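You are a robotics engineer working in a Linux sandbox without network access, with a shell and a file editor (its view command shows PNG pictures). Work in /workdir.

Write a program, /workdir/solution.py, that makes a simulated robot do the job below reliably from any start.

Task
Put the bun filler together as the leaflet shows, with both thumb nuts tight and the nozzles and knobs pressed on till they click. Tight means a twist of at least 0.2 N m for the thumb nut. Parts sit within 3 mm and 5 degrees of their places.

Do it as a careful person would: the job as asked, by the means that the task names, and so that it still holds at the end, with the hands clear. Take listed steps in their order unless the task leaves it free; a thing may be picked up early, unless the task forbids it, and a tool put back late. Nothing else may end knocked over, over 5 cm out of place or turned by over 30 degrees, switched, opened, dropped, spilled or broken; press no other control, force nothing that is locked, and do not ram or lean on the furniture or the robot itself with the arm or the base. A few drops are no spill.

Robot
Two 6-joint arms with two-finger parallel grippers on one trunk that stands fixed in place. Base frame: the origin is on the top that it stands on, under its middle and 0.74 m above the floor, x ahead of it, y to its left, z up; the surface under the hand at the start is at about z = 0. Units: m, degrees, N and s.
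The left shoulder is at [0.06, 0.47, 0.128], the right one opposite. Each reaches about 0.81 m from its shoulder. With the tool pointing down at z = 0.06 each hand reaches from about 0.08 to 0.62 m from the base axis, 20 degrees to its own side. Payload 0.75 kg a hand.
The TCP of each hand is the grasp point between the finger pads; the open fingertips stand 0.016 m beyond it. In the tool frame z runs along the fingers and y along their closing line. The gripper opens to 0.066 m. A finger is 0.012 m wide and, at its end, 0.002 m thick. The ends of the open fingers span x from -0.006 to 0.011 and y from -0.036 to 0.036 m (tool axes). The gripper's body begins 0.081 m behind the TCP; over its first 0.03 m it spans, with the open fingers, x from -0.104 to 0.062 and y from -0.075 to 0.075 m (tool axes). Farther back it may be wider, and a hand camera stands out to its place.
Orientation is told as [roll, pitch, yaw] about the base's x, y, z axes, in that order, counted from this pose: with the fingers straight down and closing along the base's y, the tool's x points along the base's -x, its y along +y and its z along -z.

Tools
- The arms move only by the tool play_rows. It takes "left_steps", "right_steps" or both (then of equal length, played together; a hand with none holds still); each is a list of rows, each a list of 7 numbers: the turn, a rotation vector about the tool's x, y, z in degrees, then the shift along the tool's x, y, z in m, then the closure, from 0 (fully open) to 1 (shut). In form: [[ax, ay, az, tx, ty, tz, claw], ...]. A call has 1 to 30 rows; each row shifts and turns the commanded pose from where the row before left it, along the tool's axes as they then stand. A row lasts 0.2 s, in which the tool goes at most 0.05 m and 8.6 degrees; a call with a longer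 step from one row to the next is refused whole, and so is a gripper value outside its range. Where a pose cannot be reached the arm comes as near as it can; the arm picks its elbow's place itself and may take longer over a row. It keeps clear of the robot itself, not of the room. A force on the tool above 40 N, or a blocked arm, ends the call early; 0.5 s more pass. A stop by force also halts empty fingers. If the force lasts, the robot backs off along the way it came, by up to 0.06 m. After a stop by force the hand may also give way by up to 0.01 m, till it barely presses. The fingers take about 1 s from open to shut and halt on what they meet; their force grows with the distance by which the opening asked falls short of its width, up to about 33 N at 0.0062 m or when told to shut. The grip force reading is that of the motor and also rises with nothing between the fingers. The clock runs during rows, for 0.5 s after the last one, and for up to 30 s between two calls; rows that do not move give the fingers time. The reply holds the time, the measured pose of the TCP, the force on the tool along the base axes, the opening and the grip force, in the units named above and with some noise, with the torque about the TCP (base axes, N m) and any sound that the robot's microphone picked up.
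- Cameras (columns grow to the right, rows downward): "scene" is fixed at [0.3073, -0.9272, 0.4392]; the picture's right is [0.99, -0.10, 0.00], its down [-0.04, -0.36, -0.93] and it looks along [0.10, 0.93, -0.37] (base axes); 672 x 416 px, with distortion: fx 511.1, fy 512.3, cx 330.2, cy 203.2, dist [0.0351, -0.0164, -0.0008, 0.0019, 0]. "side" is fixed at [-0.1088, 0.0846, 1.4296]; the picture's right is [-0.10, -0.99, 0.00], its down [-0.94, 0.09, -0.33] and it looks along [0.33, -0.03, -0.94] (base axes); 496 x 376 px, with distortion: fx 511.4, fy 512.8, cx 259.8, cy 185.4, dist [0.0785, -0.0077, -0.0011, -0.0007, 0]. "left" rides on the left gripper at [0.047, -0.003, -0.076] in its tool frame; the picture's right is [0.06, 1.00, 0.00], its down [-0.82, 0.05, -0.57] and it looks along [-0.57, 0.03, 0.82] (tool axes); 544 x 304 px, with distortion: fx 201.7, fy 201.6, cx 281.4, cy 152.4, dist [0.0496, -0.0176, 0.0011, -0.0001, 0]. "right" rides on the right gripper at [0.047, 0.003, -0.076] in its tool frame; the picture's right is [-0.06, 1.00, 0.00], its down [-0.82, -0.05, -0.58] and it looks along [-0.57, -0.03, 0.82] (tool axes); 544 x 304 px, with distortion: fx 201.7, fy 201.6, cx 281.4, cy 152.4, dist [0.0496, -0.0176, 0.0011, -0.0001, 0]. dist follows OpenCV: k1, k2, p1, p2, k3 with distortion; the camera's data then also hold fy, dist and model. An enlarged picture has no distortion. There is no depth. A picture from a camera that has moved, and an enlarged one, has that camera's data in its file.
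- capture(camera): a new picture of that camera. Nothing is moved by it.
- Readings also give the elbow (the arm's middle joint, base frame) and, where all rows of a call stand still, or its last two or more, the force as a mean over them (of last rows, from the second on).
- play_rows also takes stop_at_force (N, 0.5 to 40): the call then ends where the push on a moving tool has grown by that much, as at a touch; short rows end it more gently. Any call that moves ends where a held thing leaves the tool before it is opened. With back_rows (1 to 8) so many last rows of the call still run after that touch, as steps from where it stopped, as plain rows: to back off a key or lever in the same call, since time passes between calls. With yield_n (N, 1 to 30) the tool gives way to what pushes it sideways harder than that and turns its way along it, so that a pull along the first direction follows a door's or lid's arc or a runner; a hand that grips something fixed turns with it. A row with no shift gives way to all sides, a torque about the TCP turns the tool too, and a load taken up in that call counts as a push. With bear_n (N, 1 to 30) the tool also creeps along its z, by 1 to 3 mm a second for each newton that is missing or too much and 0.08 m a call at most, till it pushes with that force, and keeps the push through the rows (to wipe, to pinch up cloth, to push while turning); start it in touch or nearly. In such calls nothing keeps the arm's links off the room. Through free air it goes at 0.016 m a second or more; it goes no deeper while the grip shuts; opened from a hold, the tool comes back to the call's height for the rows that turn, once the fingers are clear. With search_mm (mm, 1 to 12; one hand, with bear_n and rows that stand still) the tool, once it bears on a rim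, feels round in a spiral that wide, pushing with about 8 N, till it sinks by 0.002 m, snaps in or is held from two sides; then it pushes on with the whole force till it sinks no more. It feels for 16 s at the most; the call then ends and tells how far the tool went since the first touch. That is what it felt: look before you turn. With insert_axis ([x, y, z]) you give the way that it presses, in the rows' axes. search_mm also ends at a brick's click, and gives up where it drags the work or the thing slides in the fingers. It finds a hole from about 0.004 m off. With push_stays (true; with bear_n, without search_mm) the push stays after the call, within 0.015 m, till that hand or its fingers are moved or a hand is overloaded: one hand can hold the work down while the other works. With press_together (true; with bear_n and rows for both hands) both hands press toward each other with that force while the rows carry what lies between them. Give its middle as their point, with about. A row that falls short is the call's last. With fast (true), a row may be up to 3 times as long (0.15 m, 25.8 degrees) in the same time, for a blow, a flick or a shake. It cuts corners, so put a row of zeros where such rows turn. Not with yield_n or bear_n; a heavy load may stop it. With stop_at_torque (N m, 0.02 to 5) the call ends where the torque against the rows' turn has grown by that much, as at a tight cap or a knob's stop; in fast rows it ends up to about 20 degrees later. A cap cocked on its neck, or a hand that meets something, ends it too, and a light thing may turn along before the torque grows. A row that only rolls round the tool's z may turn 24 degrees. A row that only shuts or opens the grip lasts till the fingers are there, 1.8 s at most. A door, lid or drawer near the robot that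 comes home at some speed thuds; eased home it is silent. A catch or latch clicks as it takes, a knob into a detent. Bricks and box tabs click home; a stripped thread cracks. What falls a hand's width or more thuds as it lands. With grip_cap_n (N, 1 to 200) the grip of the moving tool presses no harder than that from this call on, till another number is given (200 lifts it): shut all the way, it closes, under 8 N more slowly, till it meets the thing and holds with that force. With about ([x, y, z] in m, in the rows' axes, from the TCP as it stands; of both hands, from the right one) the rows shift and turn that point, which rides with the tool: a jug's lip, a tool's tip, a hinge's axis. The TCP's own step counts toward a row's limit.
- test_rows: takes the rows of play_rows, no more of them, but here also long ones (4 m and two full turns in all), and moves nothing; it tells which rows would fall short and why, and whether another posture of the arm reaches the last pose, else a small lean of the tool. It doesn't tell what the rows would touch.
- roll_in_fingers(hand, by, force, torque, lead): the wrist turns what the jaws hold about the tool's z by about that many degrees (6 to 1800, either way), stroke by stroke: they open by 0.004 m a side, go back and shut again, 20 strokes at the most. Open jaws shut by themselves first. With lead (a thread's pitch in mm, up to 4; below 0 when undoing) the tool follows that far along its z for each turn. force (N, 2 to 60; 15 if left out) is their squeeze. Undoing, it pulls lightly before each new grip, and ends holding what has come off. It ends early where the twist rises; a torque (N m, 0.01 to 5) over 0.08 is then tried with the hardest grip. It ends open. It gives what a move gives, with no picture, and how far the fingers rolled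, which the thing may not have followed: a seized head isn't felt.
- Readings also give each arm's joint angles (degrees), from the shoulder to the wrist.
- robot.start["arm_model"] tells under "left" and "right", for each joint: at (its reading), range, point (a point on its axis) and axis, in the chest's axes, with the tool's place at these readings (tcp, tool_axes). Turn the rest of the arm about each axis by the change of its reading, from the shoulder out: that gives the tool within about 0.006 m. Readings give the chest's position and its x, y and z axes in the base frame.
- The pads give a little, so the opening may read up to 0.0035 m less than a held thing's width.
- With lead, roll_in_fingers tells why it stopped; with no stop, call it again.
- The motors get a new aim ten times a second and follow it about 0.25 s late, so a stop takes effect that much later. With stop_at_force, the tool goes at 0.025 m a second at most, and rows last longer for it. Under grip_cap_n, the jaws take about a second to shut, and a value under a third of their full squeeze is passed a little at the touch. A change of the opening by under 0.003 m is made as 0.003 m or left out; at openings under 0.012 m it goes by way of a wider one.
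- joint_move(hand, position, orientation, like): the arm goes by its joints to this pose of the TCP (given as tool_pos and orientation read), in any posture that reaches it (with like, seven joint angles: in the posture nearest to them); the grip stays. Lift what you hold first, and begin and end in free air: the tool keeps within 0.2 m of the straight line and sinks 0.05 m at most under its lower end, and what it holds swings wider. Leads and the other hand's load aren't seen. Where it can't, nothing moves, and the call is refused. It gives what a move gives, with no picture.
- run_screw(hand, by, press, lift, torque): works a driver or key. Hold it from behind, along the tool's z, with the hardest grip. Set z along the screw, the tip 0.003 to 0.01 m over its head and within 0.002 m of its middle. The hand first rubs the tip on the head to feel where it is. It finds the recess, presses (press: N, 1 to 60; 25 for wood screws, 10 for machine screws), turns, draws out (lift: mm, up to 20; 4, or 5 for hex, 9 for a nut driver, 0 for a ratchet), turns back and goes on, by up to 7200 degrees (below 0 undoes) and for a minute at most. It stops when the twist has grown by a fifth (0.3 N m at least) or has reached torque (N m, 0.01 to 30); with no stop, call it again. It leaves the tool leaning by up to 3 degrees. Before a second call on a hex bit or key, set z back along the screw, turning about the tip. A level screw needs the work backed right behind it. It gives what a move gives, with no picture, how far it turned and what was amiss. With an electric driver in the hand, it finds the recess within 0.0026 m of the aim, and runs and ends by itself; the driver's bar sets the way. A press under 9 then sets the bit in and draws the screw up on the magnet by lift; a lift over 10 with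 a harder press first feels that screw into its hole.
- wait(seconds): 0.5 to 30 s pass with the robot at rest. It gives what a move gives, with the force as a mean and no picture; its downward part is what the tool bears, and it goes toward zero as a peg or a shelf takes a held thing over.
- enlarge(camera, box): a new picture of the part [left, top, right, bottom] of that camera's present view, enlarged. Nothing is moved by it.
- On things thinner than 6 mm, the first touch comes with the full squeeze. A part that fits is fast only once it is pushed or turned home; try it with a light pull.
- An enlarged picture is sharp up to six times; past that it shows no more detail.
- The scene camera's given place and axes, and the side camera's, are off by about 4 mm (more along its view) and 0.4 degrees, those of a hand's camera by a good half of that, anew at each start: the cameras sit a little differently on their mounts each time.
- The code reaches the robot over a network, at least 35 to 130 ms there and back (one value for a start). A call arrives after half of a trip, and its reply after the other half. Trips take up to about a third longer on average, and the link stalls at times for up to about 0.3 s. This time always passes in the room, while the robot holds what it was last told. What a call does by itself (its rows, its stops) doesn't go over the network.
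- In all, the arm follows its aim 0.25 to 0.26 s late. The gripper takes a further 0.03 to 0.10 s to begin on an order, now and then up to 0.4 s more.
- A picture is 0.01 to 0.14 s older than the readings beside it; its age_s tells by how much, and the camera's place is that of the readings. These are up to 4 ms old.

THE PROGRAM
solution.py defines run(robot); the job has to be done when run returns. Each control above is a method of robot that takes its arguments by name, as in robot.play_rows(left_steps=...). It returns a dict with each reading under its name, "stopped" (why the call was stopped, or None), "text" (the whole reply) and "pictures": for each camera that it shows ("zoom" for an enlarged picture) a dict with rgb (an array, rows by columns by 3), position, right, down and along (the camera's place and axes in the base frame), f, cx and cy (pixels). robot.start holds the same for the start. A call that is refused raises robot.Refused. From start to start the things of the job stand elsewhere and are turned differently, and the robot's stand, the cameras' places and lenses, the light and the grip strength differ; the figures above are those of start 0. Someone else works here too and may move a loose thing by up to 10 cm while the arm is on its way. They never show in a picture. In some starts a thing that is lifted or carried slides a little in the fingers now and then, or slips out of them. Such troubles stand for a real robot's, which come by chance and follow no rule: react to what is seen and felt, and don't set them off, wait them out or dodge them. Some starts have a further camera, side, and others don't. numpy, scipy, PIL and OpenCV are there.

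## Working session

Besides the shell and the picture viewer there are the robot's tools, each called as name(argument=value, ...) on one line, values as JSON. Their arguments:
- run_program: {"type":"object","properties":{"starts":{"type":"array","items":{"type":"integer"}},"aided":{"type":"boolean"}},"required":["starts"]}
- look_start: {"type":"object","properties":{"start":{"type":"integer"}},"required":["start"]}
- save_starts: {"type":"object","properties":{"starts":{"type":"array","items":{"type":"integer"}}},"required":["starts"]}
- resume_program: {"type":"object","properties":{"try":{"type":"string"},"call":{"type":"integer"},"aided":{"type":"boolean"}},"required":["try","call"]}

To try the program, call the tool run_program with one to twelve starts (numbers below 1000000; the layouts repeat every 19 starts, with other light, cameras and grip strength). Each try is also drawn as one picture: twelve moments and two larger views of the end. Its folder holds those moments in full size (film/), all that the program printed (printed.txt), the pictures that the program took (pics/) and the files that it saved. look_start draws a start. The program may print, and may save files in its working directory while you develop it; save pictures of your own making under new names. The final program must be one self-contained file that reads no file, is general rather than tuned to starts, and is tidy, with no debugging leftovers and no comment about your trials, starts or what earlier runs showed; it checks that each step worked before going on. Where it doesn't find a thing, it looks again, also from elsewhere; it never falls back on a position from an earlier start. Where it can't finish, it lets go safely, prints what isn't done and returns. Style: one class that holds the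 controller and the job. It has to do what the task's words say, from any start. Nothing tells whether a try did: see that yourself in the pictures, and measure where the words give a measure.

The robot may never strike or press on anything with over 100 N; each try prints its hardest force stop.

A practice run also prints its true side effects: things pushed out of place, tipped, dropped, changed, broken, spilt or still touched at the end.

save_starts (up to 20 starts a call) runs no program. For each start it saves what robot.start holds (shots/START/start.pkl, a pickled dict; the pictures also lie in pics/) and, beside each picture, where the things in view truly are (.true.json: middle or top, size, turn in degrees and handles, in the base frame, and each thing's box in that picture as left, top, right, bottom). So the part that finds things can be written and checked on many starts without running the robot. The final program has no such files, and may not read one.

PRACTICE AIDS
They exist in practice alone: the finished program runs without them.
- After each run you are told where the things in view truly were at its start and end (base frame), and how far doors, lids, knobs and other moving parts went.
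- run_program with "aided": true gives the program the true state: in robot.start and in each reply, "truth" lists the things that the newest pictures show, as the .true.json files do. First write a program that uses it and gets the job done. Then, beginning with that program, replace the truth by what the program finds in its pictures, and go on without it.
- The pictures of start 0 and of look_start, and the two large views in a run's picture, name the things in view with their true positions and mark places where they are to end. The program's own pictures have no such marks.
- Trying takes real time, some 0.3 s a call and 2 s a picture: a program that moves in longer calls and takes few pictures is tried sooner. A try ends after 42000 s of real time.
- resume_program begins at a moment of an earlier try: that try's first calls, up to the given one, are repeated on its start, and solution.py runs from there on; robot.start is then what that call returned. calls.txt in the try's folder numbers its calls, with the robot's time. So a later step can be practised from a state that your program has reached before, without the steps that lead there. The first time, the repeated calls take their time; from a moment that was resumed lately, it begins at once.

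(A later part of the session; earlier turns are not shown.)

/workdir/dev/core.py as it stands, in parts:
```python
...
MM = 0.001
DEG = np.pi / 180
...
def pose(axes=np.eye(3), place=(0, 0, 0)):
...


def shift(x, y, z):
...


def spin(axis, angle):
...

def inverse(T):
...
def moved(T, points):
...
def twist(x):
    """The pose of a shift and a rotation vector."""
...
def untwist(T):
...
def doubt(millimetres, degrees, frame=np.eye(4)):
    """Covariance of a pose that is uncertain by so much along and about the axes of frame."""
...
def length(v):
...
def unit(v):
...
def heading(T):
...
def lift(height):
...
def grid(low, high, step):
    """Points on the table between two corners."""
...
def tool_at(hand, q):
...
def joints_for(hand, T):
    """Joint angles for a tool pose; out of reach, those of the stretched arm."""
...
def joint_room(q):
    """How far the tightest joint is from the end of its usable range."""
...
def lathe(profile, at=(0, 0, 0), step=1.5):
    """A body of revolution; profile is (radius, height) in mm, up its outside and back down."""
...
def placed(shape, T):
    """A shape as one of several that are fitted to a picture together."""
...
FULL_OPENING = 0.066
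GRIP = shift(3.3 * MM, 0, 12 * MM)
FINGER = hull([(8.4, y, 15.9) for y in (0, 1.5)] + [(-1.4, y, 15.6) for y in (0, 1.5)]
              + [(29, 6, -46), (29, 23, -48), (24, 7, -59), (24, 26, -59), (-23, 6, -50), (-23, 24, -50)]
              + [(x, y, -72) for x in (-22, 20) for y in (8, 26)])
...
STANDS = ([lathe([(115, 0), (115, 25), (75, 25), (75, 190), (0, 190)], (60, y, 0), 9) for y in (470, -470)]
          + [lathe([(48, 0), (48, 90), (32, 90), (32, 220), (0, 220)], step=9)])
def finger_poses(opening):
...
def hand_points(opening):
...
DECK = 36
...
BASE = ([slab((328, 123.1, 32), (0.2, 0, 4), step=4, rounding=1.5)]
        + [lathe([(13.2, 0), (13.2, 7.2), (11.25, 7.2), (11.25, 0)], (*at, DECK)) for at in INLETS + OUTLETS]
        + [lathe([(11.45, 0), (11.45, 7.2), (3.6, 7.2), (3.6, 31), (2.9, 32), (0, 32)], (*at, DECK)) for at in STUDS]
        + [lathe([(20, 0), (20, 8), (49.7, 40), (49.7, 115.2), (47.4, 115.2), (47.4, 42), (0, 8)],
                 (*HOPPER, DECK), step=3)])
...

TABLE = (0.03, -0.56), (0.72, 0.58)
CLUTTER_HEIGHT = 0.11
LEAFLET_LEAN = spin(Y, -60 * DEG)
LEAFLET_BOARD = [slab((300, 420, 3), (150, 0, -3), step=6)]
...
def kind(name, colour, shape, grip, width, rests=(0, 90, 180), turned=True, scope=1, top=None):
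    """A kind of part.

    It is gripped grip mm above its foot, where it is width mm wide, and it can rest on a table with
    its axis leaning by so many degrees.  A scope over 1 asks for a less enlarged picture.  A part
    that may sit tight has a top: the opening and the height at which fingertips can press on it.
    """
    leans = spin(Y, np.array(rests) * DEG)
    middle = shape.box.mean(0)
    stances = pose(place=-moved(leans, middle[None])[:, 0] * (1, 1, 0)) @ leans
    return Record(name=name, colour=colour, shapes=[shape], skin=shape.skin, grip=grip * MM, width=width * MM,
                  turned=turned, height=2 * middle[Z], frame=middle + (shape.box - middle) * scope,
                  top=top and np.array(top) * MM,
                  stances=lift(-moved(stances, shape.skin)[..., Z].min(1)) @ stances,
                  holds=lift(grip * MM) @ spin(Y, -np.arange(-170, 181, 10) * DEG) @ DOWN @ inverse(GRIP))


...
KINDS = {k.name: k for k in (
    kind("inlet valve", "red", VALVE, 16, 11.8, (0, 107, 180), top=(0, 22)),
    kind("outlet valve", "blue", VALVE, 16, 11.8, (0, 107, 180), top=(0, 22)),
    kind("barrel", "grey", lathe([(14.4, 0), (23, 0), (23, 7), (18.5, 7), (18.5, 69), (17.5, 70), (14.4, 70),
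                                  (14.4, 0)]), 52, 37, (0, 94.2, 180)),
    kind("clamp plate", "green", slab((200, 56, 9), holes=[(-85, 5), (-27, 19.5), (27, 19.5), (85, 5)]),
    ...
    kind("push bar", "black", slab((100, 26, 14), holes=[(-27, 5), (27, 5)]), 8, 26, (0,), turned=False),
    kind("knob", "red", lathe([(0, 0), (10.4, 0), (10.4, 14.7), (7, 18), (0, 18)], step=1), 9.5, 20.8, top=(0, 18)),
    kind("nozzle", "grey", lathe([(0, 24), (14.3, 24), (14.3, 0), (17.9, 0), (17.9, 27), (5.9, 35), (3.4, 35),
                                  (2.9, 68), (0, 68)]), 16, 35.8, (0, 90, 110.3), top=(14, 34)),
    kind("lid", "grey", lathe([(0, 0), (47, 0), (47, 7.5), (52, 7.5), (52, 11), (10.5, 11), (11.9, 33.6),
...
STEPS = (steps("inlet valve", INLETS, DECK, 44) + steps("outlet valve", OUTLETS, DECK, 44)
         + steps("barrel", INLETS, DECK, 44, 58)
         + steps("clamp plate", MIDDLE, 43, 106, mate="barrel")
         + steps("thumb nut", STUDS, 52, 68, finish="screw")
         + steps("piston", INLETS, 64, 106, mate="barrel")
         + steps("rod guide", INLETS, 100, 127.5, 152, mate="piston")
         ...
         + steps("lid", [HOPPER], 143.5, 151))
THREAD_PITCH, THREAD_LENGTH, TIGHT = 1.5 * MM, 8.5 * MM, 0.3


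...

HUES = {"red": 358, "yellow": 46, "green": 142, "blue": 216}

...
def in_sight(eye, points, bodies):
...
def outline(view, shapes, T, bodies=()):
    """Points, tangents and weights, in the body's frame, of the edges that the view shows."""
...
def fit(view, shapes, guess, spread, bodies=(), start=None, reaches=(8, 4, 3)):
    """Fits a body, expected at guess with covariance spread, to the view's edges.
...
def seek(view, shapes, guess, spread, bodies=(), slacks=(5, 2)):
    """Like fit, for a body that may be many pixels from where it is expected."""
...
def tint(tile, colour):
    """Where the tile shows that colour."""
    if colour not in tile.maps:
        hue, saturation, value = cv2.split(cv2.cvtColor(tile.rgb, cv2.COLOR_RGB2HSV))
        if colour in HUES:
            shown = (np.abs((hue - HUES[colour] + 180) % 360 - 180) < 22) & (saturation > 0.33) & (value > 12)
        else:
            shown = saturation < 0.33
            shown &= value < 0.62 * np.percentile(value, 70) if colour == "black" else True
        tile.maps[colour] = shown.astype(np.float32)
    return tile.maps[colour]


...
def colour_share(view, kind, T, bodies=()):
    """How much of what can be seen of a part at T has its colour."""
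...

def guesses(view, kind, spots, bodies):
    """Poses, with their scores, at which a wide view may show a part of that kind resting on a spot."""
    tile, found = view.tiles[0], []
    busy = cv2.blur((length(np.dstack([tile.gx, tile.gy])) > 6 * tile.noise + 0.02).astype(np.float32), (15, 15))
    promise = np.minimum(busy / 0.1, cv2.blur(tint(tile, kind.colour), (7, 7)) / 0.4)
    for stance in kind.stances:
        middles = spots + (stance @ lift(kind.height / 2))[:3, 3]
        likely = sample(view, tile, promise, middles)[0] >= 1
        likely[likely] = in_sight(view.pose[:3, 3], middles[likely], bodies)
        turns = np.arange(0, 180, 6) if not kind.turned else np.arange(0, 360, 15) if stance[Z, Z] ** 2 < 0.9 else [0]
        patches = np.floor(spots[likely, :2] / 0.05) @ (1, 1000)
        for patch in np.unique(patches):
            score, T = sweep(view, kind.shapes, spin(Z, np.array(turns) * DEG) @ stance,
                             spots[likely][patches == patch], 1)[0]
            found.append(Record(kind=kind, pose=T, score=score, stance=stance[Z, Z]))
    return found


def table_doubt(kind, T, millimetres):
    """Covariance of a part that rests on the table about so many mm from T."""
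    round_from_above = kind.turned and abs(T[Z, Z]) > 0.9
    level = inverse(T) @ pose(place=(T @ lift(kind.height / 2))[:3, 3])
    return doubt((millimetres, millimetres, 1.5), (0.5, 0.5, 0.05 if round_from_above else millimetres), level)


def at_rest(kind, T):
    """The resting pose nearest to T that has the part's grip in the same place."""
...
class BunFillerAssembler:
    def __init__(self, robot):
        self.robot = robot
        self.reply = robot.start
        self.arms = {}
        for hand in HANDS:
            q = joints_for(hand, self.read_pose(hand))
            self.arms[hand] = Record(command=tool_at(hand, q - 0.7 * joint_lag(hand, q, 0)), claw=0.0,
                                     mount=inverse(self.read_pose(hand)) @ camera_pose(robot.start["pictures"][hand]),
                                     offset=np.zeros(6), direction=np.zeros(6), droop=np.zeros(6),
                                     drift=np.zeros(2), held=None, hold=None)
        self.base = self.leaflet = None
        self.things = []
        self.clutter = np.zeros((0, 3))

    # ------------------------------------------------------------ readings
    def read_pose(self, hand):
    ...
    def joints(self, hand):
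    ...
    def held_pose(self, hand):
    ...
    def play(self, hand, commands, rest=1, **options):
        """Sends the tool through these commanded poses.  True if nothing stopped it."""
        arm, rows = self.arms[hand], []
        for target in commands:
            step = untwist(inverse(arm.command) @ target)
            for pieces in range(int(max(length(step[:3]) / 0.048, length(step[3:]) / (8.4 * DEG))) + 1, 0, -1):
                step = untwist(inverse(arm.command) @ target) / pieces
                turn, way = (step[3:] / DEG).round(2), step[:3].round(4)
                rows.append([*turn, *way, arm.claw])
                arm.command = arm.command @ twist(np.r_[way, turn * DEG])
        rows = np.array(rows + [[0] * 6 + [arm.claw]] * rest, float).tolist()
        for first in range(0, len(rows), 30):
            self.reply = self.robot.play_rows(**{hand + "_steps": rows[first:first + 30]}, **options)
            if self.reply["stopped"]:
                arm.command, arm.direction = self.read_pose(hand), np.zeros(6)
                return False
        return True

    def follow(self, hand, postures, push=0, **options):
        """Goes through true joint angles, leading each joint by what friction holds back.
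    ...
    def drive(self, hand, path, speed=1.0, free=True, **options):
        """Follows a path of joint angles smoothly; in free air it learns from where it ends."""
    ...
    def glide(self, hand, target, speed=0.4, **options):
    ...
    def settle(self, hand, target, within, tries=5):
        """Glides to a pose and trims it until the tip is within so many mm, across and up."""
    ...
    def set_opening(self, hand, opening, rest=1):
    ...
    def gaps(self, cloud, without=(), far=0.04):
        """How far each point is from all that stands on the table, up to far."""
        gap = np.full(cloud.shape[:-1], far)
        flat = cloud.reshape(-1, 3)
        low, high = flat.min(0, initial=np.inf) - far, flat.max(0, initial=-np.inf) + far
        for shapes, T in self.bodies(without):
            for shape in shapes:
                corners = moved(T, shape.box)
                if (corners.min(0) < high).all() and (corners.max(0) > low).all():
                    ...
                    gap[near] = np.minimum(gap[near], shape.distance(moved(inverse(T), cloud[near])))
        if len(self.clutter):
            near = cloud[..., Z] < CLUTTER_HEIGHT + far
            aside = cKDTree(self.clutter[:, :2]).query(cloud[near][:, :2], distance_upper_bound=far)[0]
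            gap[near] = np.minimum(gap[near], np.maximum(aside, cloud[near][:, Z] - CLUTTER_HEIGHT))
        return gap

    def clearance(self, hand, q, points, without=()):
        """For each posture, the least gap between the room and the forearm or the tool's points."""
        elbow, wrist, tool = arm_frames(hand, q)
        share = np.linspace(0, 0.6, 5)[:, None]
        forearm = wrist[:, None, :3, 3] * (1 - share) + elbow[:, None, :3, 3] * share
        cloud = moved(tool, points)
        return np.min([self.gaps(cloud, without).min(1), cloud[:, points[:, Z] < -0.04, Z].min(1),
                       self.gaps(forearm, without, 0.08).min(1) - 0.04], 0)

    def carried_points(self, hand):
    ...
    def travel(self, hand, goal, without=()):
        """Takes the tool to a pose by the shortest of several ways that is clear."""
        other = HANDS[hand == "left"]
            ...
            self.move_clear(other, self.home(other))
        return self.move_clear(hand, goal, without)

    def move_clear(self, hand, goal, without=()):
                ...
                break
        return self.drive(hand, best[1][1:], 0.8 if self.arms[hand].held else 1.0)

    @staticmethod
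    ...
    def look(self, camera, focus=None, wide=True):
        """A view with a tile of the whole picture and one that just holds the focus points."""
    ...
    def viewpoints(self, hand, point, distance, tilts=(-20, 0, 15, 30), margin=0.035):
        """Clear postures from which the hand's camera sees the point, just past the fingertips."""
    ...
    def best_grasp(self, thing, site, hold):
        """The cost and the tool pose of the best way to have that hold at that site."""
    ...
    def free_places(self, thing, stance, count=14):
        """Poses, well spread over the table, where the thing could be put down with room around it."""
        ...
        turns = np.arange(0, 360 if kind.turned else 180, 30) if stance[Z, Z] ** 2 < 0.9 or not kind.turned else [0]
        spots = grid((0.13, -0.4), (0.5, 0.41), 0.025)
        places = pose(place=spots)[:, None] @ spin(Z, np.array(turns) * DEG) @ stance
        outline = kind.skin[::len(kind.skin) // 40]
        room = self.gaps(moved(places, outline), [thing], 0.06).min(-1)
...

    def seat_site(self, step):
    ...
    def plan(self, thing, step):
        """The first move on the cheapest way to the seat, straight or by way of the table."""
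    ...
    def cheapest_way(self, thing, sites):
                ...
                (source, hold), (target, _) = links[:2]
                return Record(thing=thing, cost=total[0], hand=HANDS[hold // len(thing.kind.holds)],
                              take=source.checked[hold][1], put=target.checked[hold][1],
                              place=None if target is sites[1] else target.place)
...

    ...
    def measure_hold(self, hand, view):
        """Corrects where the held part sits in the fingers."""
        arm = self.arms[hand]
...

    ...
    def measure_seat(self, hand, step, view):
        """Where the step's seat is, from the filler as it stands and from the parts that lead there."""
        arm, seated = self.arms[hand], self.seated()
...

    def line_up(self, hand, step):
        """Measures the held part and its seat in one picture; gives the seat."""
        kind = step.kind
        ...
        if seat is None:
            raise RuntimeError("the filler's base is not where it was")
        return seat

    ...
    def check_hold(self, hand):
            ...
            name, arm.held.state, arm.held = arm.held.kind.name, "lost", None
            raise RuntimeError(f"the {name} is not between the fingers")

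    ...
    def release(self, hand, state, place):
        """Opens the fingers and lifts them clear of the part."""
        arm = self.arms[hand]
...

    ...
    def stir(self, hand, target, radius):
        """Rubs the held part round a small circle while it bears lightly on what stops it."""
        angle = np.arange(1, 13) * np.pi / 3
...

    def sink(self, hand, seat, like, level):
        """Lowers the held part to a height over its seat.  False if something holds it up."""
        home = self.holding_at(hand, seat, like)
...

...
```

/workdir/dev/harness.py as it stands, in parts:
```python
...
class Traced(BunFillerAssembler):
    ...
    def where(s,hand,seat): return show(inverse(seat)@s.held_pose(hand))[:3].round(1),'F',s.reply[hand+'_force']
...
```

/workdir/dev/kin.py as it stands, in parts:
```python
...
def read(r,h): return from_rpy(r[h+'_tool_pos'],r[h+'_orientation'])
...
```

```bash
cd /workdir && python - <<'E'
def sub(p,a,b,n=1):
    s=open(p).read(); assert s.count(a)>=1,(p,a); assert n!=1 or s.count(a)==1,(p,a,s.count(a)); open(p,'w').write(s.replace(a,b))
# ---- parts
p='src/b_parts.py'
sub(p,'''TABLE = (0.03, -0.56), (0.72, 0.58)
CLUTTER_HEIGHT = 0.11
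''','''TABLE = (0.03, -0.56), (0.72, 0.58)
ELBOW_ROOM, CLUTTER_HEIGHT = 0.12, 0.11
''')
sub(p,'''    It is gripped grip mm above its foot, where it is width mm wide, and it can rest on a table with
    its axis leaning by so many degrees.  A scope''','''    It is gripped grip mm above its foot, where it is width mm wide.  It can rest on a table with its
    axis leaning by so many degrees, the likeliest first.  A scope''')
sub(p,'''lathe([(0, 0), (10.4, 0), (10.4, 14.7), (7, 18), (0, 18)], step=1), 9.5, 20.8, top=(0, 18)),''',
'''lathe([(0, 11), (4, 11), (4, 0), (10.4, 0), (10.4, 14.7), (7, 18), (0, 18)], step=1),
         9.5, 20.8, top=(0, 18)),''')
sub(p,'16, 35.8, (0, 90, 110.3), top','16, 35.8, (90, 0, 110.3), top')
sub(p,'''THREAD_PITCH, THREAD_LENGTH, TIGHT = 1.5 * MM, 8.5 * MM, 0.3''','''THREAD_PITCH, THREAD_LENGTH, TIGHT = 1.5 * MM, 8.5 * MM, 0.3
ATTEMPTS = 7''')
# ---- vision
p='src/c_vision.py'
sub(p,'''HUES = {"red": 358, "yellow": 46, "green": 142, "blue": 216}''','''HUES = {"red": (1, 0.25), "yellow": (44, 0.25), "green": (145, 0.1), "blue": (220, 0.25)}''')
sub(p,'''            shown = (np.abs((hue - HUES[colour] + 180) % 360 - 180) < 22) & (saturation > 0.33) & (value > 12)
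        else:
            shown = saturation < 0.33
            shown &= value < 0.62 * np.percentile(value, 70) if colour == "black" else True
''','''            wanted, least = HUES[colour]
            shown = (np.abs((hue - wanted + 180) % 360 - 180) < 21) & (saturation > least) & (value > 12)
        elif colour == "black":
            shown = (saturation < 0.4) & (value < 0.8 * np.percentile(value, 70))
        else:
            shown = saturation < 0.2
''')
sub(p,'''            found.append(Record(kind=kind, pose=T, score=score, stance=stance[Z, Z]))''',
'''            found.append(Record(kind=kind, pose=T, score=score, stance=number, middle=middle_of(kind, T)))''')
sub(p,'''    for stance in kind.stances:
        middles = spots + (stance @ lift(kind.height / 2))[:3, 3]''','''    for number, stance in enumerate(kind.stances):
        middles = spots + middle_of(kind, stance)''')
sub(p,'''def guesses(view''','''def middle_of(kind, T):
    return (T @ lift(kind.height / 2))[:3, 3]


def guesses(view''')
sub(p,'pose(place=(T @ lift(kind.height / 2))[:3, 3])','pose(place=middle_of(kind, T))')
# ---- motion
p='src/d_motion.py'
sub(p,'''        self.base = self.leaflet = None
        self.things = []
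        self.clutter = np.zeros((0, 3))
''','''        self.base = self.leaflet = self.area = self.last_seen = None
        self.things = []
        self.clicked = False
        self.random = np.random.default_rng(0)
''')
sub(p,'''            if self.reply["stopped"]:
                arm.command, arm.direction = self.read_pose(hand), np.zeros(6)
                return False
''','''            self.clicked |= "click" in self.reply["text"]
            if self.reply["stopped"]:
                arm.command, arm.direction = self.read_pose(hand), np.zeros(6)
                if arm.held:
                    self.check_hold(hand)
                return False
''')
sub(p,'''        if len(self.clutter):
            near = cloud[..., Z] < CLUTTER_HEIGHT + far
            aside = cKDTree(self.clutter[:, :2]).query(cloud[near][:, :2], distance_upper_bound=far)[0]
            gap[near] = np.minimum(gap[near], np.maximum(aside, cloud[near][:, Z] - CLUTTER_HEIGHT))
        return gap
''','''        return gap

    def outside(self, points):
        """How far points lie outside the area where the job's things were found; other things may stand there."""
        if self.area is None:
            return np.zeros(points.shape[:-1])
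        return (points[..., :2] @ self.area.equations[:, :2].T + self.area.equations[:, 2]).max(-1)
''')
sub(p,'''        return np.min([self.gaps(cloud, without).min(1), cloud[:, points[:, Z] < -0.04, Z].min(1),
''','''        return np.min([self.gaps(cloud, without).min(1), cloud[:, points[:, Z] < -0.04, Z].min(1),
                       np.maximum(ELBOW_ROOM - self.outside(cloud), cloud[..., Z] - CLUTTER_HEIGHT).min(1),
''')
sub(p,'''        return self.move_clear(hand, goal, without)
''','''        self.move_clear(hand, goal, without)
''')
sub(p,'''        return self.drive(hand, best[1][1:], 0.8 if self.arms[hand].held else 1.0)
''','''        if not self.drive(hand, best[1][1:], 0.8 if self.arms[hand].held else 1.0):
            raise RuntimeError(f"the {hand} arm was stopped on its way")
''')
p='src/g_planning.py'
sub(p,'''        spots = grid((0.13, -0.4), (0.5, 0.41), 0.025)
''','''        spots = grid((0.13, -0.4), (0.5, 0.41), 0.025)
        spots = spots[self.outside(spots) < -0.01]
''')
sub(p,'''                return Record(thing=thing, cost=total[0], hand=HANDS[hold // len(thing.kind.holds)],
''','''                return Record(thing=thing, cost=total[0], hand=HANDS[hold // len(thing.kind.holds)], hold=hold,
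''')
E
cat > src/f_searching.py <<'E'

    # ------------------------------------------------------------ searching

    def missing(self):
        """The kinds of which fewer parts are accounted for than the leaflet needs."""
        return [kind for kind in KINDS.values()
                if sum(thing.kind is kind for thing in self.things) < sum(step.kind is kind for step in STEPS)]

    def lose(self, thing, where, reason):
        self.things = [other for other in self.things if other is not thing]
        self.last_seen = where[:2, 3]
        raise RuntimeError(f"the {thing.kind.name} {reason}")

    def resting_spots(self, step):
        """Points on the table and on the filler's deck."""
        spots = grid(*TABLE, step)
        on_deck = BASE[0].distance(moved(inverse(self.base), spots + (0, 0, 0.02))) < 0
        spots[on_deck, Z] = DECK * MM
        return spots

    def overlooked(self, hand, q, points):
        """How well, from 0 to 1, the hand's camera sees each point from this posture."""
        tool = tool_at(hand, q)
        camera = tool @ self.arms[hand].mount
        seen, rays = moved(inverse(camera), points), camera[:3, 3] - points
        good = np.clip((0.6 - length(rays)) / 0.22, 0, 1) * np.clip((unit(rays)[:, Z] - 0.5) / 0.25, 0, 1)
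        good *= (np.abs(seen[:, :2]) < seen[:, 2:] * (1.15, 0.62)).all(1)
        fingers = [([FINGER], tool @ T) for T in finger_poses(FULL_OPENING)]
        good[good > 0] *= in_sight(camera[:3, 3], points[good > 0], fingers + self.bodies(self.things))
        return cv2.blur(good[None], (3, 1))[0] * good

    def search(self, looks=18):
        """Looks over the table, first where a part was last seen, until no part is missing."""
        cells = self.resting_spots(0.025) + (0, 0, 0.01)
        cells = cells[self.gaps(cells, self.things) > 5 * MM]
        middle, spread = (np.mean(TABLE, 0), 0.5) if self.last_seen is None else (self.last_seen, 0.11)
        wish = 0.01 + np.exp(-(length(cells[:, :2] - middle) / spread) ** 2)
        aims = grid((0.1, -0.39), (0.65, 0.45), 0.13) + (*self.random.uniform(-0.02, 0.02, 2), 0)
        options = [(hand, q) for hand in HANDS for aim in aims
                   for q in self.viewpoints(hand, aim, 0.3, (-15, 5, 25))[::3]]
        sights = np.array([self.overlooked(hand, q, cells) for hand, q in options])
        for _ in range(looks):
            if not self.missing():
                break
            best = np.argmax(sights @ wish / [8 + np.abs(q - self.joints(hand)).max() for hand, q in options])
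            hand, q = options[best]
            wish, sights[best] = wish * (1 - 0.85 * sights[best]), 0
            self.set_opening(hand, FULL_OPENING)
            self.travel(hand, tool_at(hand, q))
            self.spot(self.look(hand))
        corners = [moved(T, shape.box) for shapes, T in self.bodies() if shapes is not STANDS for shape in shapes]
        self.area = ConvexHull(np.vstack(corners)[:, :2] if self.area is None
                               else np.vstack([np.vstack(corners)[:, :2], self.area.points[self.area.vertices]]))

    def spot(self, view):
        """Takes a closer look at everything in a wide view that may be a missing part."""
        spots = self.resting_spots(0.004)
        rays = view.pose[:3, 3] - spots
        spots = spots[(length(rays) < 0.58) & (unit(rays)[:, Z] > 0.5)]
        colours = {kind.colour for kind in self.missing()}
        options = [guess for kind in KINDS.values() if kind.colour in colours
                   for guess in guesses(view, kind, spots, view.bodies + self.bodies())
                   if guess.score > 0.3 and colour_share(view, kind, guess.pose) > 0.4]
        unlikely = 0.15 if self.last_seen is None else 0.04
        options.sort(key=lambda guess: unlikely * (guess.stance > 0) - guess.score)
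        for guess in options[:]:
            if not self.missing() or guess.score < 0.42 + unlikely * (guess.stance > 0):
                break
            if any(guess is other for other in options) and self.may_stand(view, guess.kind, guess.pose):
                rivals = [other for other in options if length(other.middle - guess.middle) < 0.025]
                options = [other for other in options if length(other.middle - guess.middle) >= 0.025]
                self.identify(view.camera, {(other.kind.name, other.stance): other for other in rivals[::-1]}.values())

    def may_stand(self, view, kind, T):
        """Whether a part at T would be clear of all that is known, and mostly in sight."""
        points = moved(T, kind.skin[::len(kind.skin) // 60 + 1])
        return (self.gaps(points).min() > -3 * MM and self.gaps(middle_of(kind, T)[None])[0] > 3 * MM
                and in_sight(view.pose[:3, 3], points, view.bodies + self.bodies()).mean() > 0.65)

    def identify(self, camera, rivals):
        """Notes the part that an enlarged picture shows best, if it shows any of the rivals well."""
        rivals = sorted(rivals, key=lambda guess: -guess.score)[:6]
        view = self.look(camera, np.vstack([moved(guess.pose, guess.kind.frame) for guess in rivals]), False)
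        fits = [(guess, self.examine(view, guess.kind, guess.pose, 4, self.bodies())) for guess in rivals]
        guess, found = max(fits, key=lambda o: o[1].quality * o[1].extent ** 0.15 * (0.87 if o[0].stance else 1))
        if (found.quality > 0.45 and any(guess.kind is kind for kind in self.missing())
                and self.may_stand(view, guess.kind, found.pose)):
            self.things.append(Record(kind=guess.kind, pose=at_rest(guess.kind, found.pose), state="loose"))

    @staticmethod
    def examine(view, kind, T, millimetres, bodies):
        """Fits a resting part; the quality counts its colour as well as its outline."""
        found = seek(view, kind.shapes, T, table_doubt(kind, T, millimetres), bodies)
        found.quality *= min(colour_share(view, kind, found.pose, bodies) / 0.65, 1)
        return found
E
cat > src/h_handling.py <<'E'

    # ------------------------------------------------------------ measuring parts

    def locate(self, hand, thing, millimetres):
        """Looks at a loose thing and corrects its pose."""
        corners = moved(thing.pose, thing.kind.frame)
        view = self.look(hand, np.vstack([corners + millimetres * MM, corners - millimetres * MM]), wide=False)
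        found = self.examine(view, thing.kind, thing.pose, millimetres, self.bodies([thing]))
        if found.quality < 0.3:
            self.lose(thing, thing.pose, "is not where it was")
        thing.pose = at_rest(thing.kind, found.pose)

    def measure_hold(self, hand, view=None):
        """Corrects where the held part sits in the fingers."""
        self.check_hold(hand)
        arm, expected = self.arms[hand], self.held_pose(hand)
        kind, pads, bodies = arm.held.kind, inverse(arm.hold) @ GRIP, self.bodies()
        view = view or self.look(hand, moved(expected, kind.frame), wide=False)
        found = fit(view, kind.shapes, expected, doubt((1.2, 0.5, 1.2), (0.7, 2, 0.7), pads), bodies)
        slid = seek(view, kind.shapes, expected, doubt((3, 0.5, 4), (1, 7, 1), pads), bodies)
        found = slid if slid.quality > found.quality + 0.06 else found
        if found.quality > 0.3:
            arm.hold = inverse(self.tool(hand)) @ found.pose

    def seated(self):
        return [thing for thing in self.things if thing.state == "seated"]

    def measure_filler(self, hand, view, near):
        """The filler's pose as this view has it, measured best near that pose on the filler."""
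        arm = self.arms[hand]
        filler = BASE + [placed(thing.kind.shapes[0], thing.pose) for thing in self.seated()]
        bodies = [(thing.kind.shapes, thing.pose) for thing in self.things if thing.state == "loose"]
        bodies += [(arm.held.kind.shapes, self.held_pose(hand))] if arm.held else []
        found = seek(view, filler, self.base, doubt(2, 0.4, near), bodies)
        if found.quality < 0.3:
            shifted = seek(view, filler, self.base, doubt((8, 8, 2), (0.4, 0.4, 2), near), bodies)
            found = shifted if shifted.quality > found.quality + 0.08 else found
        if found.quality < 0.2:
            raise RuntimeError("the filler's base is not where it was")
        slip = untwist(inverse(self.base @ near) @ found.pose @ near) * (0.5, 0.5, 0, 0, 0, 0.5)
        self.base = self.base @ near @ twist(slip) @ inverse(near)
        return found.pose

    def measure_seat(self, hand, step, view):
        """Where the step's seat is, from the filler as it stands and from the parts that lead there."""
        arm, seated, filler = self.arms[hand], self.seated(), self.measure_filler(hand, view, step.seat)
        held = [(arm.held.kind.shapes, self.held_pose(hand))] if arm.held else []
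        seat, tops = pose(place=(filler @ step.seat)[:3, 3]) @ spin(Z, heading(filler)), []
        for mate in seated:
            if mate.kind.name == step.mate and length((mate.pose - step.seat)[:2, 3]) < 0.03:
                bodies = [(thing.kind.shapes, filler @ thing.pose) for thing in seated if thing is not mate]
                seen = fit(view, mate.kind.shapes, filler @ mate.pose, doubt((0.7, 0.7, 0.2), 0.5), bodies + held)
                tops.append((inverse(seat) @ seen.pose @ lift(mate.kind.height))[:2, 3])
        if tops:
            turn = np.arctan((tops[1] - tops[0])[Y] / (tops[1] - tops[0])[X]) if len(tops) == 2 else 0
            seat = seat @ shift(*np.mean(tops, 0), 0) @ spin(Z, turn)
        return seat

    def line_up(self, hand, step):
        """Measures the held part and its seat in one picture; gives the seat."""
        corners = step.kind.frame * (1.2, 1.2, 1)
        mouth = moved(self.base @ step.seat @ lift(step.gate), step.kind.shapes[0].box * (1.2, 1.2, 0))
        view = self.look(hand, np.vstack([moved(self.held_pose(hand), corners), mouth]))
        self.measure_hold(hand, view)
        return self.measure_seat(hand, step, view)

    def placement(self, hand, thing, step):
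        """Looks at a released part from aside; gives its pose against its seat."""
        kind, seat = thing.kind, self.base @ step.seat
        middle, bodies = middle_of(kind, seat), self.bodies([thing])
        reach = length(kind.shapes[0].box[0] - kind.shapes[0].box[-1]) / 2
        self.set_opening(hand, FULL_OPENING)
        postures = np.vstack([self.viewpoints(hand, middle, distance + reach, (0, 15, 30), 0.025)
                              for distance in (0.13, 0.18)])

        def merit(q):
            tool = tool_at(hand, q)
            view = Record(pose=tool @ self.arms[hand].mount,
                          bodies=[([FINGER], tool @ T) for T in finger_poses(FULL_OPENING)])
            ray = view.pose[:3, 3] - middle
            return (outline(view, kind.shapes, seat, bodies)[2].sum() * length(ray[:2]) / length(ray) ** 2
                    / (2 + np.abs(q - self.joints(hand)).max()))

        if len(postures):
            self.travel(hand, tool_at(hand, max(postures[::len(postures) // 40 + 1], key=merit)))
        view = self.look(hand, moved(seat, kind.frame * 1.3))
        thing.state, thing.pose = "loose", seat
        filler = self.measure_filler(hand, view, step.seat)
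        seat = filler @ step.seat
        bodies = [(BASE, filler)] + [(other.kind.shapes, filler @ other.pose) for other in self.seated()]
        found = fit(view, kind.shapes, seat, doubt((0.5, 0.5, 1.5), (1, 1, 0.5)), bodies)
        raised = seek(view, kind.shapes, seat @ lift(4 * MM), doubt((1, 1, 5), (3, 3, 1)), bodies)
        found = raised if raised.quality > found.quality + 0.06 else found
        if found.quality * min(colour_share(view, kind, found.pose, bodies) / 0.65, 1) < 0.3:
            self.lose(thing, seat, "is not at its seat")
        return inverse(seat) @ found.pose

    # ------------------------------------------------------------ taking and leaving parts

    def check_hold(self, hand):
        arm = self.arms[hand]
        thing, opening = arm.held, self.opening(hand) + 1.3 * MM
        if opening < thing.kind.width - 4.5 * MM or "left the tool" in (self.reply["stopped"] or ""):
            arm.held = None
            self.lose(thing, self.tool(hand), "is not between the fingers")

    def pick(self, move):
        hand, thing, kind = move.hand, move.thing, move.thing.kind
        arm, grasp = self.arms[hand], inverse(thing.pose) @ move.take
        top = moved(thing.pose, kind.skin)[:, Z].max() - (move.take @ GRIP)[Z, 3]
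        self.set_opening(hand, kind.width + 0.013)
        self.travel(hand, lift(top + 0.04) @ move.take)
        self.locate(hand, thing, 6)
        self.settle(hand, lift(top + 0.009) @ thing.pose @ grasp, (2, 3), 3)
        self.locate(hand, thing, 1.5)
        self.settle(hand, thing.pose @ grasp, (1.8, 1.3))
        self.set_opening(hand, 0, 2)
        hold = inverse(self.tool(hand)) @ thing.pose
        arm.hold = shift(0, -(hold @ lift(kind.grip))[Y, 3], 0) @ hold
        arm.held, arm.move, thing.state = thing, move, "held"
        self.check_hold(hand)
        if self.opening(hand) > kind.width + 3 * MM:
            self.release(hand, thing.pose)
            self.lose(thing, thing.pose, "is not what the fingers closed on")
        self.withdraw(hand)
        self.measure_hold(hand)

    def withdraw(self, hand):
        """Lifts the tool straight up, until what it holds is free of the filler."""
        arm, rise = self.arms[hand], 0.025
        for step in STEPS if arm.held else ():
            place = (inverse(self.base @ step.seat) @ self.held_pose(hand))[:3, 3]
            if step.kind is arm.held.kind and length(place[:2]) < 0.012:
                rise = max(step.over + 0.015 - place[Z], 0.01)
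        self.drive(hand, self.raised(hand, self.tool(hand), self.tool(hand)[Z, 3] + rise), 0.4)

    def holding_at(self, hand, place):
        """The tool pose that has the held part at place, turned as nearly as may be as planned."""
        arm = self.arms[hand]
        turn = heading(inverse(place) @ arm.move.put @ arm.hold)
        if not arm.held.kind.turned:
            turn = np.round(turn / np.pi) * np.pi
        return place @ spin(Z, turn) @ inverse(arm.hold)

    def height(self, hand, place):
        return self.held_pose(hand)[Z, 3] - place[Z, 3]

    def release(self, hand, place):
        """Opens the fingers and lifts them clear of the part."""
        arm = self.arms[hand]
        thing, top = arm.held, moved(self.held_pose(hand), arm.held.kind.skin)[:, Z].max()
        thing.state, thing.pose, arm.held = "loose", place, None
        self.set_opening(hand, thing.kind.width + 0.011, 2)
        self.glide(hand, lift(top + 0.02 - (self.tool(hand) @ GRIP)[Z, 3]) @ self.tool(hand))

    def put_down(self, move):
        hand = move.hand
        self.travel(hand, lift(0.02) @ self.holding_at(hand, move.place))
        self.measure_hold(hand)
        self.glide(hand, lift(-2.5 * MM) @ self.holding_at(hand, move.place), 0.2, free=False)
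        self.release(hand, at_rest(move.thing.kind, self.held_pose(hand)))

    def set_aside(self, hand):
        """Puts the held part on a free place of the table."""
        move = self.arms[hand].move
        thing = move.thing
        for stance in sorted(thing.kind.stances, key=lambda T: -T[Z, Z]):
            options = [(*self.best_grasp(thing, self.site(thing.kind, place), move.hold), place)
                       for place in self.free_places(thing, stance, 8)]
            cost, put, place = min(options, key=lambda option: option[0], default=(np.inf, None, None))
            if np.isfinite(cost):
                move.put, move.place = put, place
                return self.put_down(move)
        move.put, move.place = move.take, thing.pose
        self.put_down(move)

    # ------------------------------------------------------------ fitting parts

    def bear(self, hand, target, force):
        """Pushes down from that pose with about so many newtons."""
        ramp = np.linspace(0, force, int(force / 5) + 2)[1:]
        self.follow(hand, [joints_for(hand, target)] * len(ramp), push=ramp, rest=2)

    def ease(self, hand, target):
        self.follow(hand, [joints_for(hand, target)] * 2, push=0.5)

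    def stir(self, hand, target, radius):
        """Rubs the held part round a small circle while it bears lightly on what stops it."""
        angle = np.arange(1, 13) * np.pi / 3
        radii = radius * np.minimum(np.arange(12)[::-1] / 3, 1)
        circle = shift(radii * np.cos(angle), radii * np.sin(angle), 0) @ target
        self.follow(hand, joints_for(hand, circle), push=1)

    def sink(self, hand, seat, bottom, forces):
        """Lowers the held part to a height over its seat.  False if something holds it up."""
        home, floor = self.holding_at(hand, seat), bottom + 2.5 * MM
        for _ in range(30):
            if self.height(hand, seat) < floor:
                return True
            goal = max(self.height(hand, seat) - 0.01, bottom - 2 * MM)
            self.glide(hand, lift(goal) @ home, 0.25, free=False)
            stuck = self.height(hand, seat)
            if stuck > max(goal + 3 * MM, floor):
                self.stir(hand, lift(max(stuck - 5 * MM, bottom - 2 * MM)) @ home, 1.5 * MM)
                for force in forces:
                    if self.height(hand, seat) > max(stuck - 2.5 * MM, floor):
                        self.bear(hand, lift(stuck - MM) @ home, force)
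                if self.height(hand, seat) > max(stuck - 2.5 * MM, floor):
                    return False
        return False

    def insert(self, hand, step):
        """Works the held part down onto its seat, or to the start of its thread; gives the seat."""
        kind, arm = step.kind, self.arms[hand]
        bottom = THREAD_LENGTH * (step.finish == "screw")
        self.travel(hand, lift(step.over + 0.022) @ self.holding_at(hand, self.base @ step.seat))
        seat = self.line_up(hand, step)
        if step.over > step.gate:
            self.settle(hand, lift(step.over + 6 * MM) @ self.holding_at(hand, seat), (1.8, 3), 3)
        for attempt in range(12):
            if not self.grip_is_sound(hand):
                raise RuntimeError(f"the {kind.name} has shifted too far in the fingers")
            dx, dy, turn = self.random.normal(size=3) * min(attempt // 2, 3) * 0.4
            aim = seat @ shift(dx * MM, dy * MM, 0) @ spin(Z, 0 if kind.turned else turn * DEG)
            if self.height(hand, seat) > step.gate:
                self.settle(hand, lift(step.gate + 4 * MM) @ self.holding_at(hand, aim), (1.3, 2.5), 3)
            forces = (5,) if kind.top is None else (9, 15, 21)[:2 + (attempt > 0)]
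            if not self.sink(hand, aim, bottom, forces):
                stuck = self.height(hand, seat)
                clear = step.gate + 0.012 if stuck > step.gate - 5 * MM else stuck + 5 * MM
                self.glide(hand, lift(clear) @ self.holding_at(hand, seat), free=False)
                seat = self.line_up(hand, step)
                continue
            if step.finish != "screw":
                self.push_home(hand, step, self.holding_at(hand, aim))
            self.measure_hold(hand)
            if self.height(hand, seat) < bottom + 3 * MM or self.clicked:
                return seat
        raise RuntimeError(f"the {kind.name} does not go in")

    def grip_is_sound(self, hand):
        """Whether the held part still sits in the fingers nearly as it was taken."""
        arm = self.arms[hand]
        kind = arm.held.kind
        planned = inverse(kind.holds[arm.move.hold % len(kind.holds)]) @ lift(kind.grip)
        actual = arm.hold @ lift(kind.grip)
        return length((planned - actual)[:3, 3]) < 0.012 and planned[:3, Z] @ actual[:3, Z] > np.cos(20 * DEG)

    def push_home(self, hand, step, home):
        for force in (12, 18, 23) if step.finish == "click" else (6,) if step.kind.top is None else (16,):
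            if not (self.clicked and step.finish == "click"):
                self.bear(hand, home, force)
        self.ease(hand, home)

    def press_top(self, thing, step, force):
        """Presses on a released part with the fingertips; gives the hand that did."""
        kind, site = thing.kind, self.seat_site(step)
        upright = np.argsort(kind.holds[:, Z, Z])[:5]
        cost, tool, hand = min(((*self.best_grasp(thing, site, side * len(kind.holds) + lean), hand)
                                for side, hand in enumerate(HANDS) for lean in upright), key=lambda o: o[0])
        if not np.isfinite(cost):
            raise RuntimeError(f"the {kind.name} cannot be reached from above")
        opening, height = kind.top
        touch = inverse(site.place) @ lift(height + 4 * MM - kind.grip) @ tool
        proud = thing.pose[Z, 3] - site.place[Z, 3]
        self.set_opening(hand, opening)
        self.travel(hand, lift(kind.height - height + proud + 0.025) @ site.place @ touch)
        seat = self.measure_seat(hand, step, self.look(hand, moved(thing.pose, kind.frame * 1.5)))
        self.settle(hand, lift(kind.height - height + proud + 7 * MM) @ seat @ touch, (1.3, 2.5), 4)
        self.glide(hand, seat @ touch, 0.25, free=False)
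        for push in np.linspace(10, force, 3):
            if not (self.clicked and step.finish == "click"):
                self.bear(hand, seat @ touch, push)
        self.ease(hand, seat @ touch)
        self.glide(hand, lift(kind.height - height + 0.03) @ seat @ touch)
        return hand

    def screw(self, hand, seat):
        """Runs the held nut down its stud, stroke by stroke, until it twice resists a firm twist."""
        arm, grasp = self.arms[hand], inverse(seat) @ self.holding_at(hand, seat)
        nut, opening = arm.held, arm.held.kind.width + 0.0085

        def postures(height, angle):
            return joints_for(hand, seat @ lift(height) @ spin(Z, angle) @ grasp)

        angles = np.arange(-60, 61, 4) * DEG
        q = postures(0, angles)
        blocked = (self.clearance(hand, q, hand_points(opening)) < 3 * MM) | (joint_room(q) < 2 * DEG)
        blocked |= np.abs(q[:, 5] - q[len(q) // 2, 5]) > 2
        low = angles[blocked & (angles < -17 * DEG)].max(initial=-64 * DEG) + 4 * DEG
        high = angles[blocked & (angles > 17 * DEG)].min(initial=64 * DEG) - 4 * DEG
        height, angle, firm = min(self.height(hand, seat), THREAD_LENGTH), 0, 0
        for stroke in range(int(1.6 * THREAD_LENGTH / THREAD_PITCH * 2 * np.pi / (high - low))):
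            turns = np.linspace(angle, low, int((angle - low) / (8 * DEG)) + 2)[1:]
            heights = np.maximum(height - (angle - turns) * THREAD_PITCH / (2 * np.pi), 0)
            if self.follow(hand, postures(heights, turns), push=2 * (stroke < 3), stop_at_torque=TIGHT):
                height, angle, firm = heights[-1], low, 0
            else:
                firm += "torque" in self.reply["stopped"]
                angle = heading(inverse(seat) @ self.tool(hand) @ inverse(grasp))
                self.ease(hand, seat @ lift(height) @ spin(Z, angle) @ grasp)
            if firm == 2:
                return
            arm.held = None
            self.set_opening(hand, opening)
            self.drive(hand, postures(height, np.linspace(angle, high, 30)))
            self.set_opening(hand, 0)
            arm.held, angle = nut, high
            self.check_hold(hand)
        self.release(hand, seat)
        raise RuntimeError("the thumb nut does not get tight")

    # ------------------------------------------------------------ the job

    def fetch(self, step):
        """Gets a part for the step into a hand that can take it to its seat; gives that hand."""
        for _ in range(4):
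            loose = [thing for thing in self.things if thing.kind is step.kind and thing.state == "loose"]
            on_filler = [thing for thing in loose if moved(thing.pose, thing.kind.skin)[:, Z].min() > 0.02]
            moves = [move for thing in on_filler or loose for move in [self.plan(thing, step)] if move]
            if not moves:
                raise RuntimeError(f"no {step.kind.name} is {'within reach' if loose else 'to be seen'}")
            move = min(moves, key=lambda option: option.cost)
            self.pick(move)
            if move.place is None:
                return move.hand
            self.put_down(move)
        raise RuntimeError(f"the {step.kind.name} cannot be brought into a good grip")

    def carry_out(self, step):
        """Fits one part, and makes sure by sight, and by sound where it has to click, that it is home."""
        hand = self.fetch(step)
        thing, self.clicked = self.arms[hand].held, False
        seat = self.insert(hand, step)
        if step.finish == "screw":
            self.screw(hand, seat)
        self.release(hand, seat)
        for force in (20, 26, 32, None):
            error = self.placement(hand, thing, step)
            thing.pose = self.base @ step.seat @ error
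            home = length(middle_of(thing.kind, error) - middle_of(thing.kind, np.eye(4))) < 2.2 * MM
            if home and error[Z, Z] > np.cos(4 * DEG) and (self.clicked or step.finish != "click"):
                thing.state, thing.pose = "seated", step.seat
                return
            if force is None or thing.kind.top is None:
                raise RuntimeError(f"the {thing.kind.name} is not home")
            hand = self.press_top(thing, step, force)

    def let_go(self):
        """Gets both hands empty and up."""
        for hand, arm in self.arms.items():
            if not arm.held:
                self.set_opening(hand, min(self.opening(hand) + 0.008, FULL_OPENING))
            if arm.held or self.tool(hand)[Z, 3] < 0.18:
                self.withdraw(hand)
            if arm.held:
                self.set_aside(hand)

    def persist(self, action, *arguments):
        """Tries an action until it works, putting things right after each setback."""
        for attempt in range(ATTEMPTS):
            try:
                if attempt:
                    self.let_go()
                    if self.area is not None and self.missing():
                        self.search()
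                action(*arguments)
                return True
            except (RuntimeError, self.robot.Refused) as setback:
                print("Setback:", setback)
        return False

    def work(self):
        done = 0
        if self.persist(self.get_bearings) and self.persist(self.search):
            while done < len(STEPS) and self.persist(self.carry_out, STEPS[done]):
                done += 1
        self.persist(self.park)
        left = [step.kind.name for step in STEPS[done:]]
        print("Not fitted: " + ", ".join(left) if left else "The bun filler is put together.")

    def park(self):
        self.let_go()
        for hand in HANDS:
            self.move_clear(hand, self.home(hand))


def run(robot):
    BunFillerAssembler(robot).work()
E
sed -i 's/drift=np.zeros(2), held=None, hold=None)/drift=np.zeros(2), held=None, hold=None, move=None)/' src/d_motion.py
bash src/build.sh; cd dev; python -c "import core"; cat ../src/build.sh; grep -n "cKDTree" core.py
```

```text
#!/bin/bash
cd /workdir/src; cat [a-y]_*.py > ../dev/core.py
12:from scipy.spatial import ConvexHull, cKDTree
```

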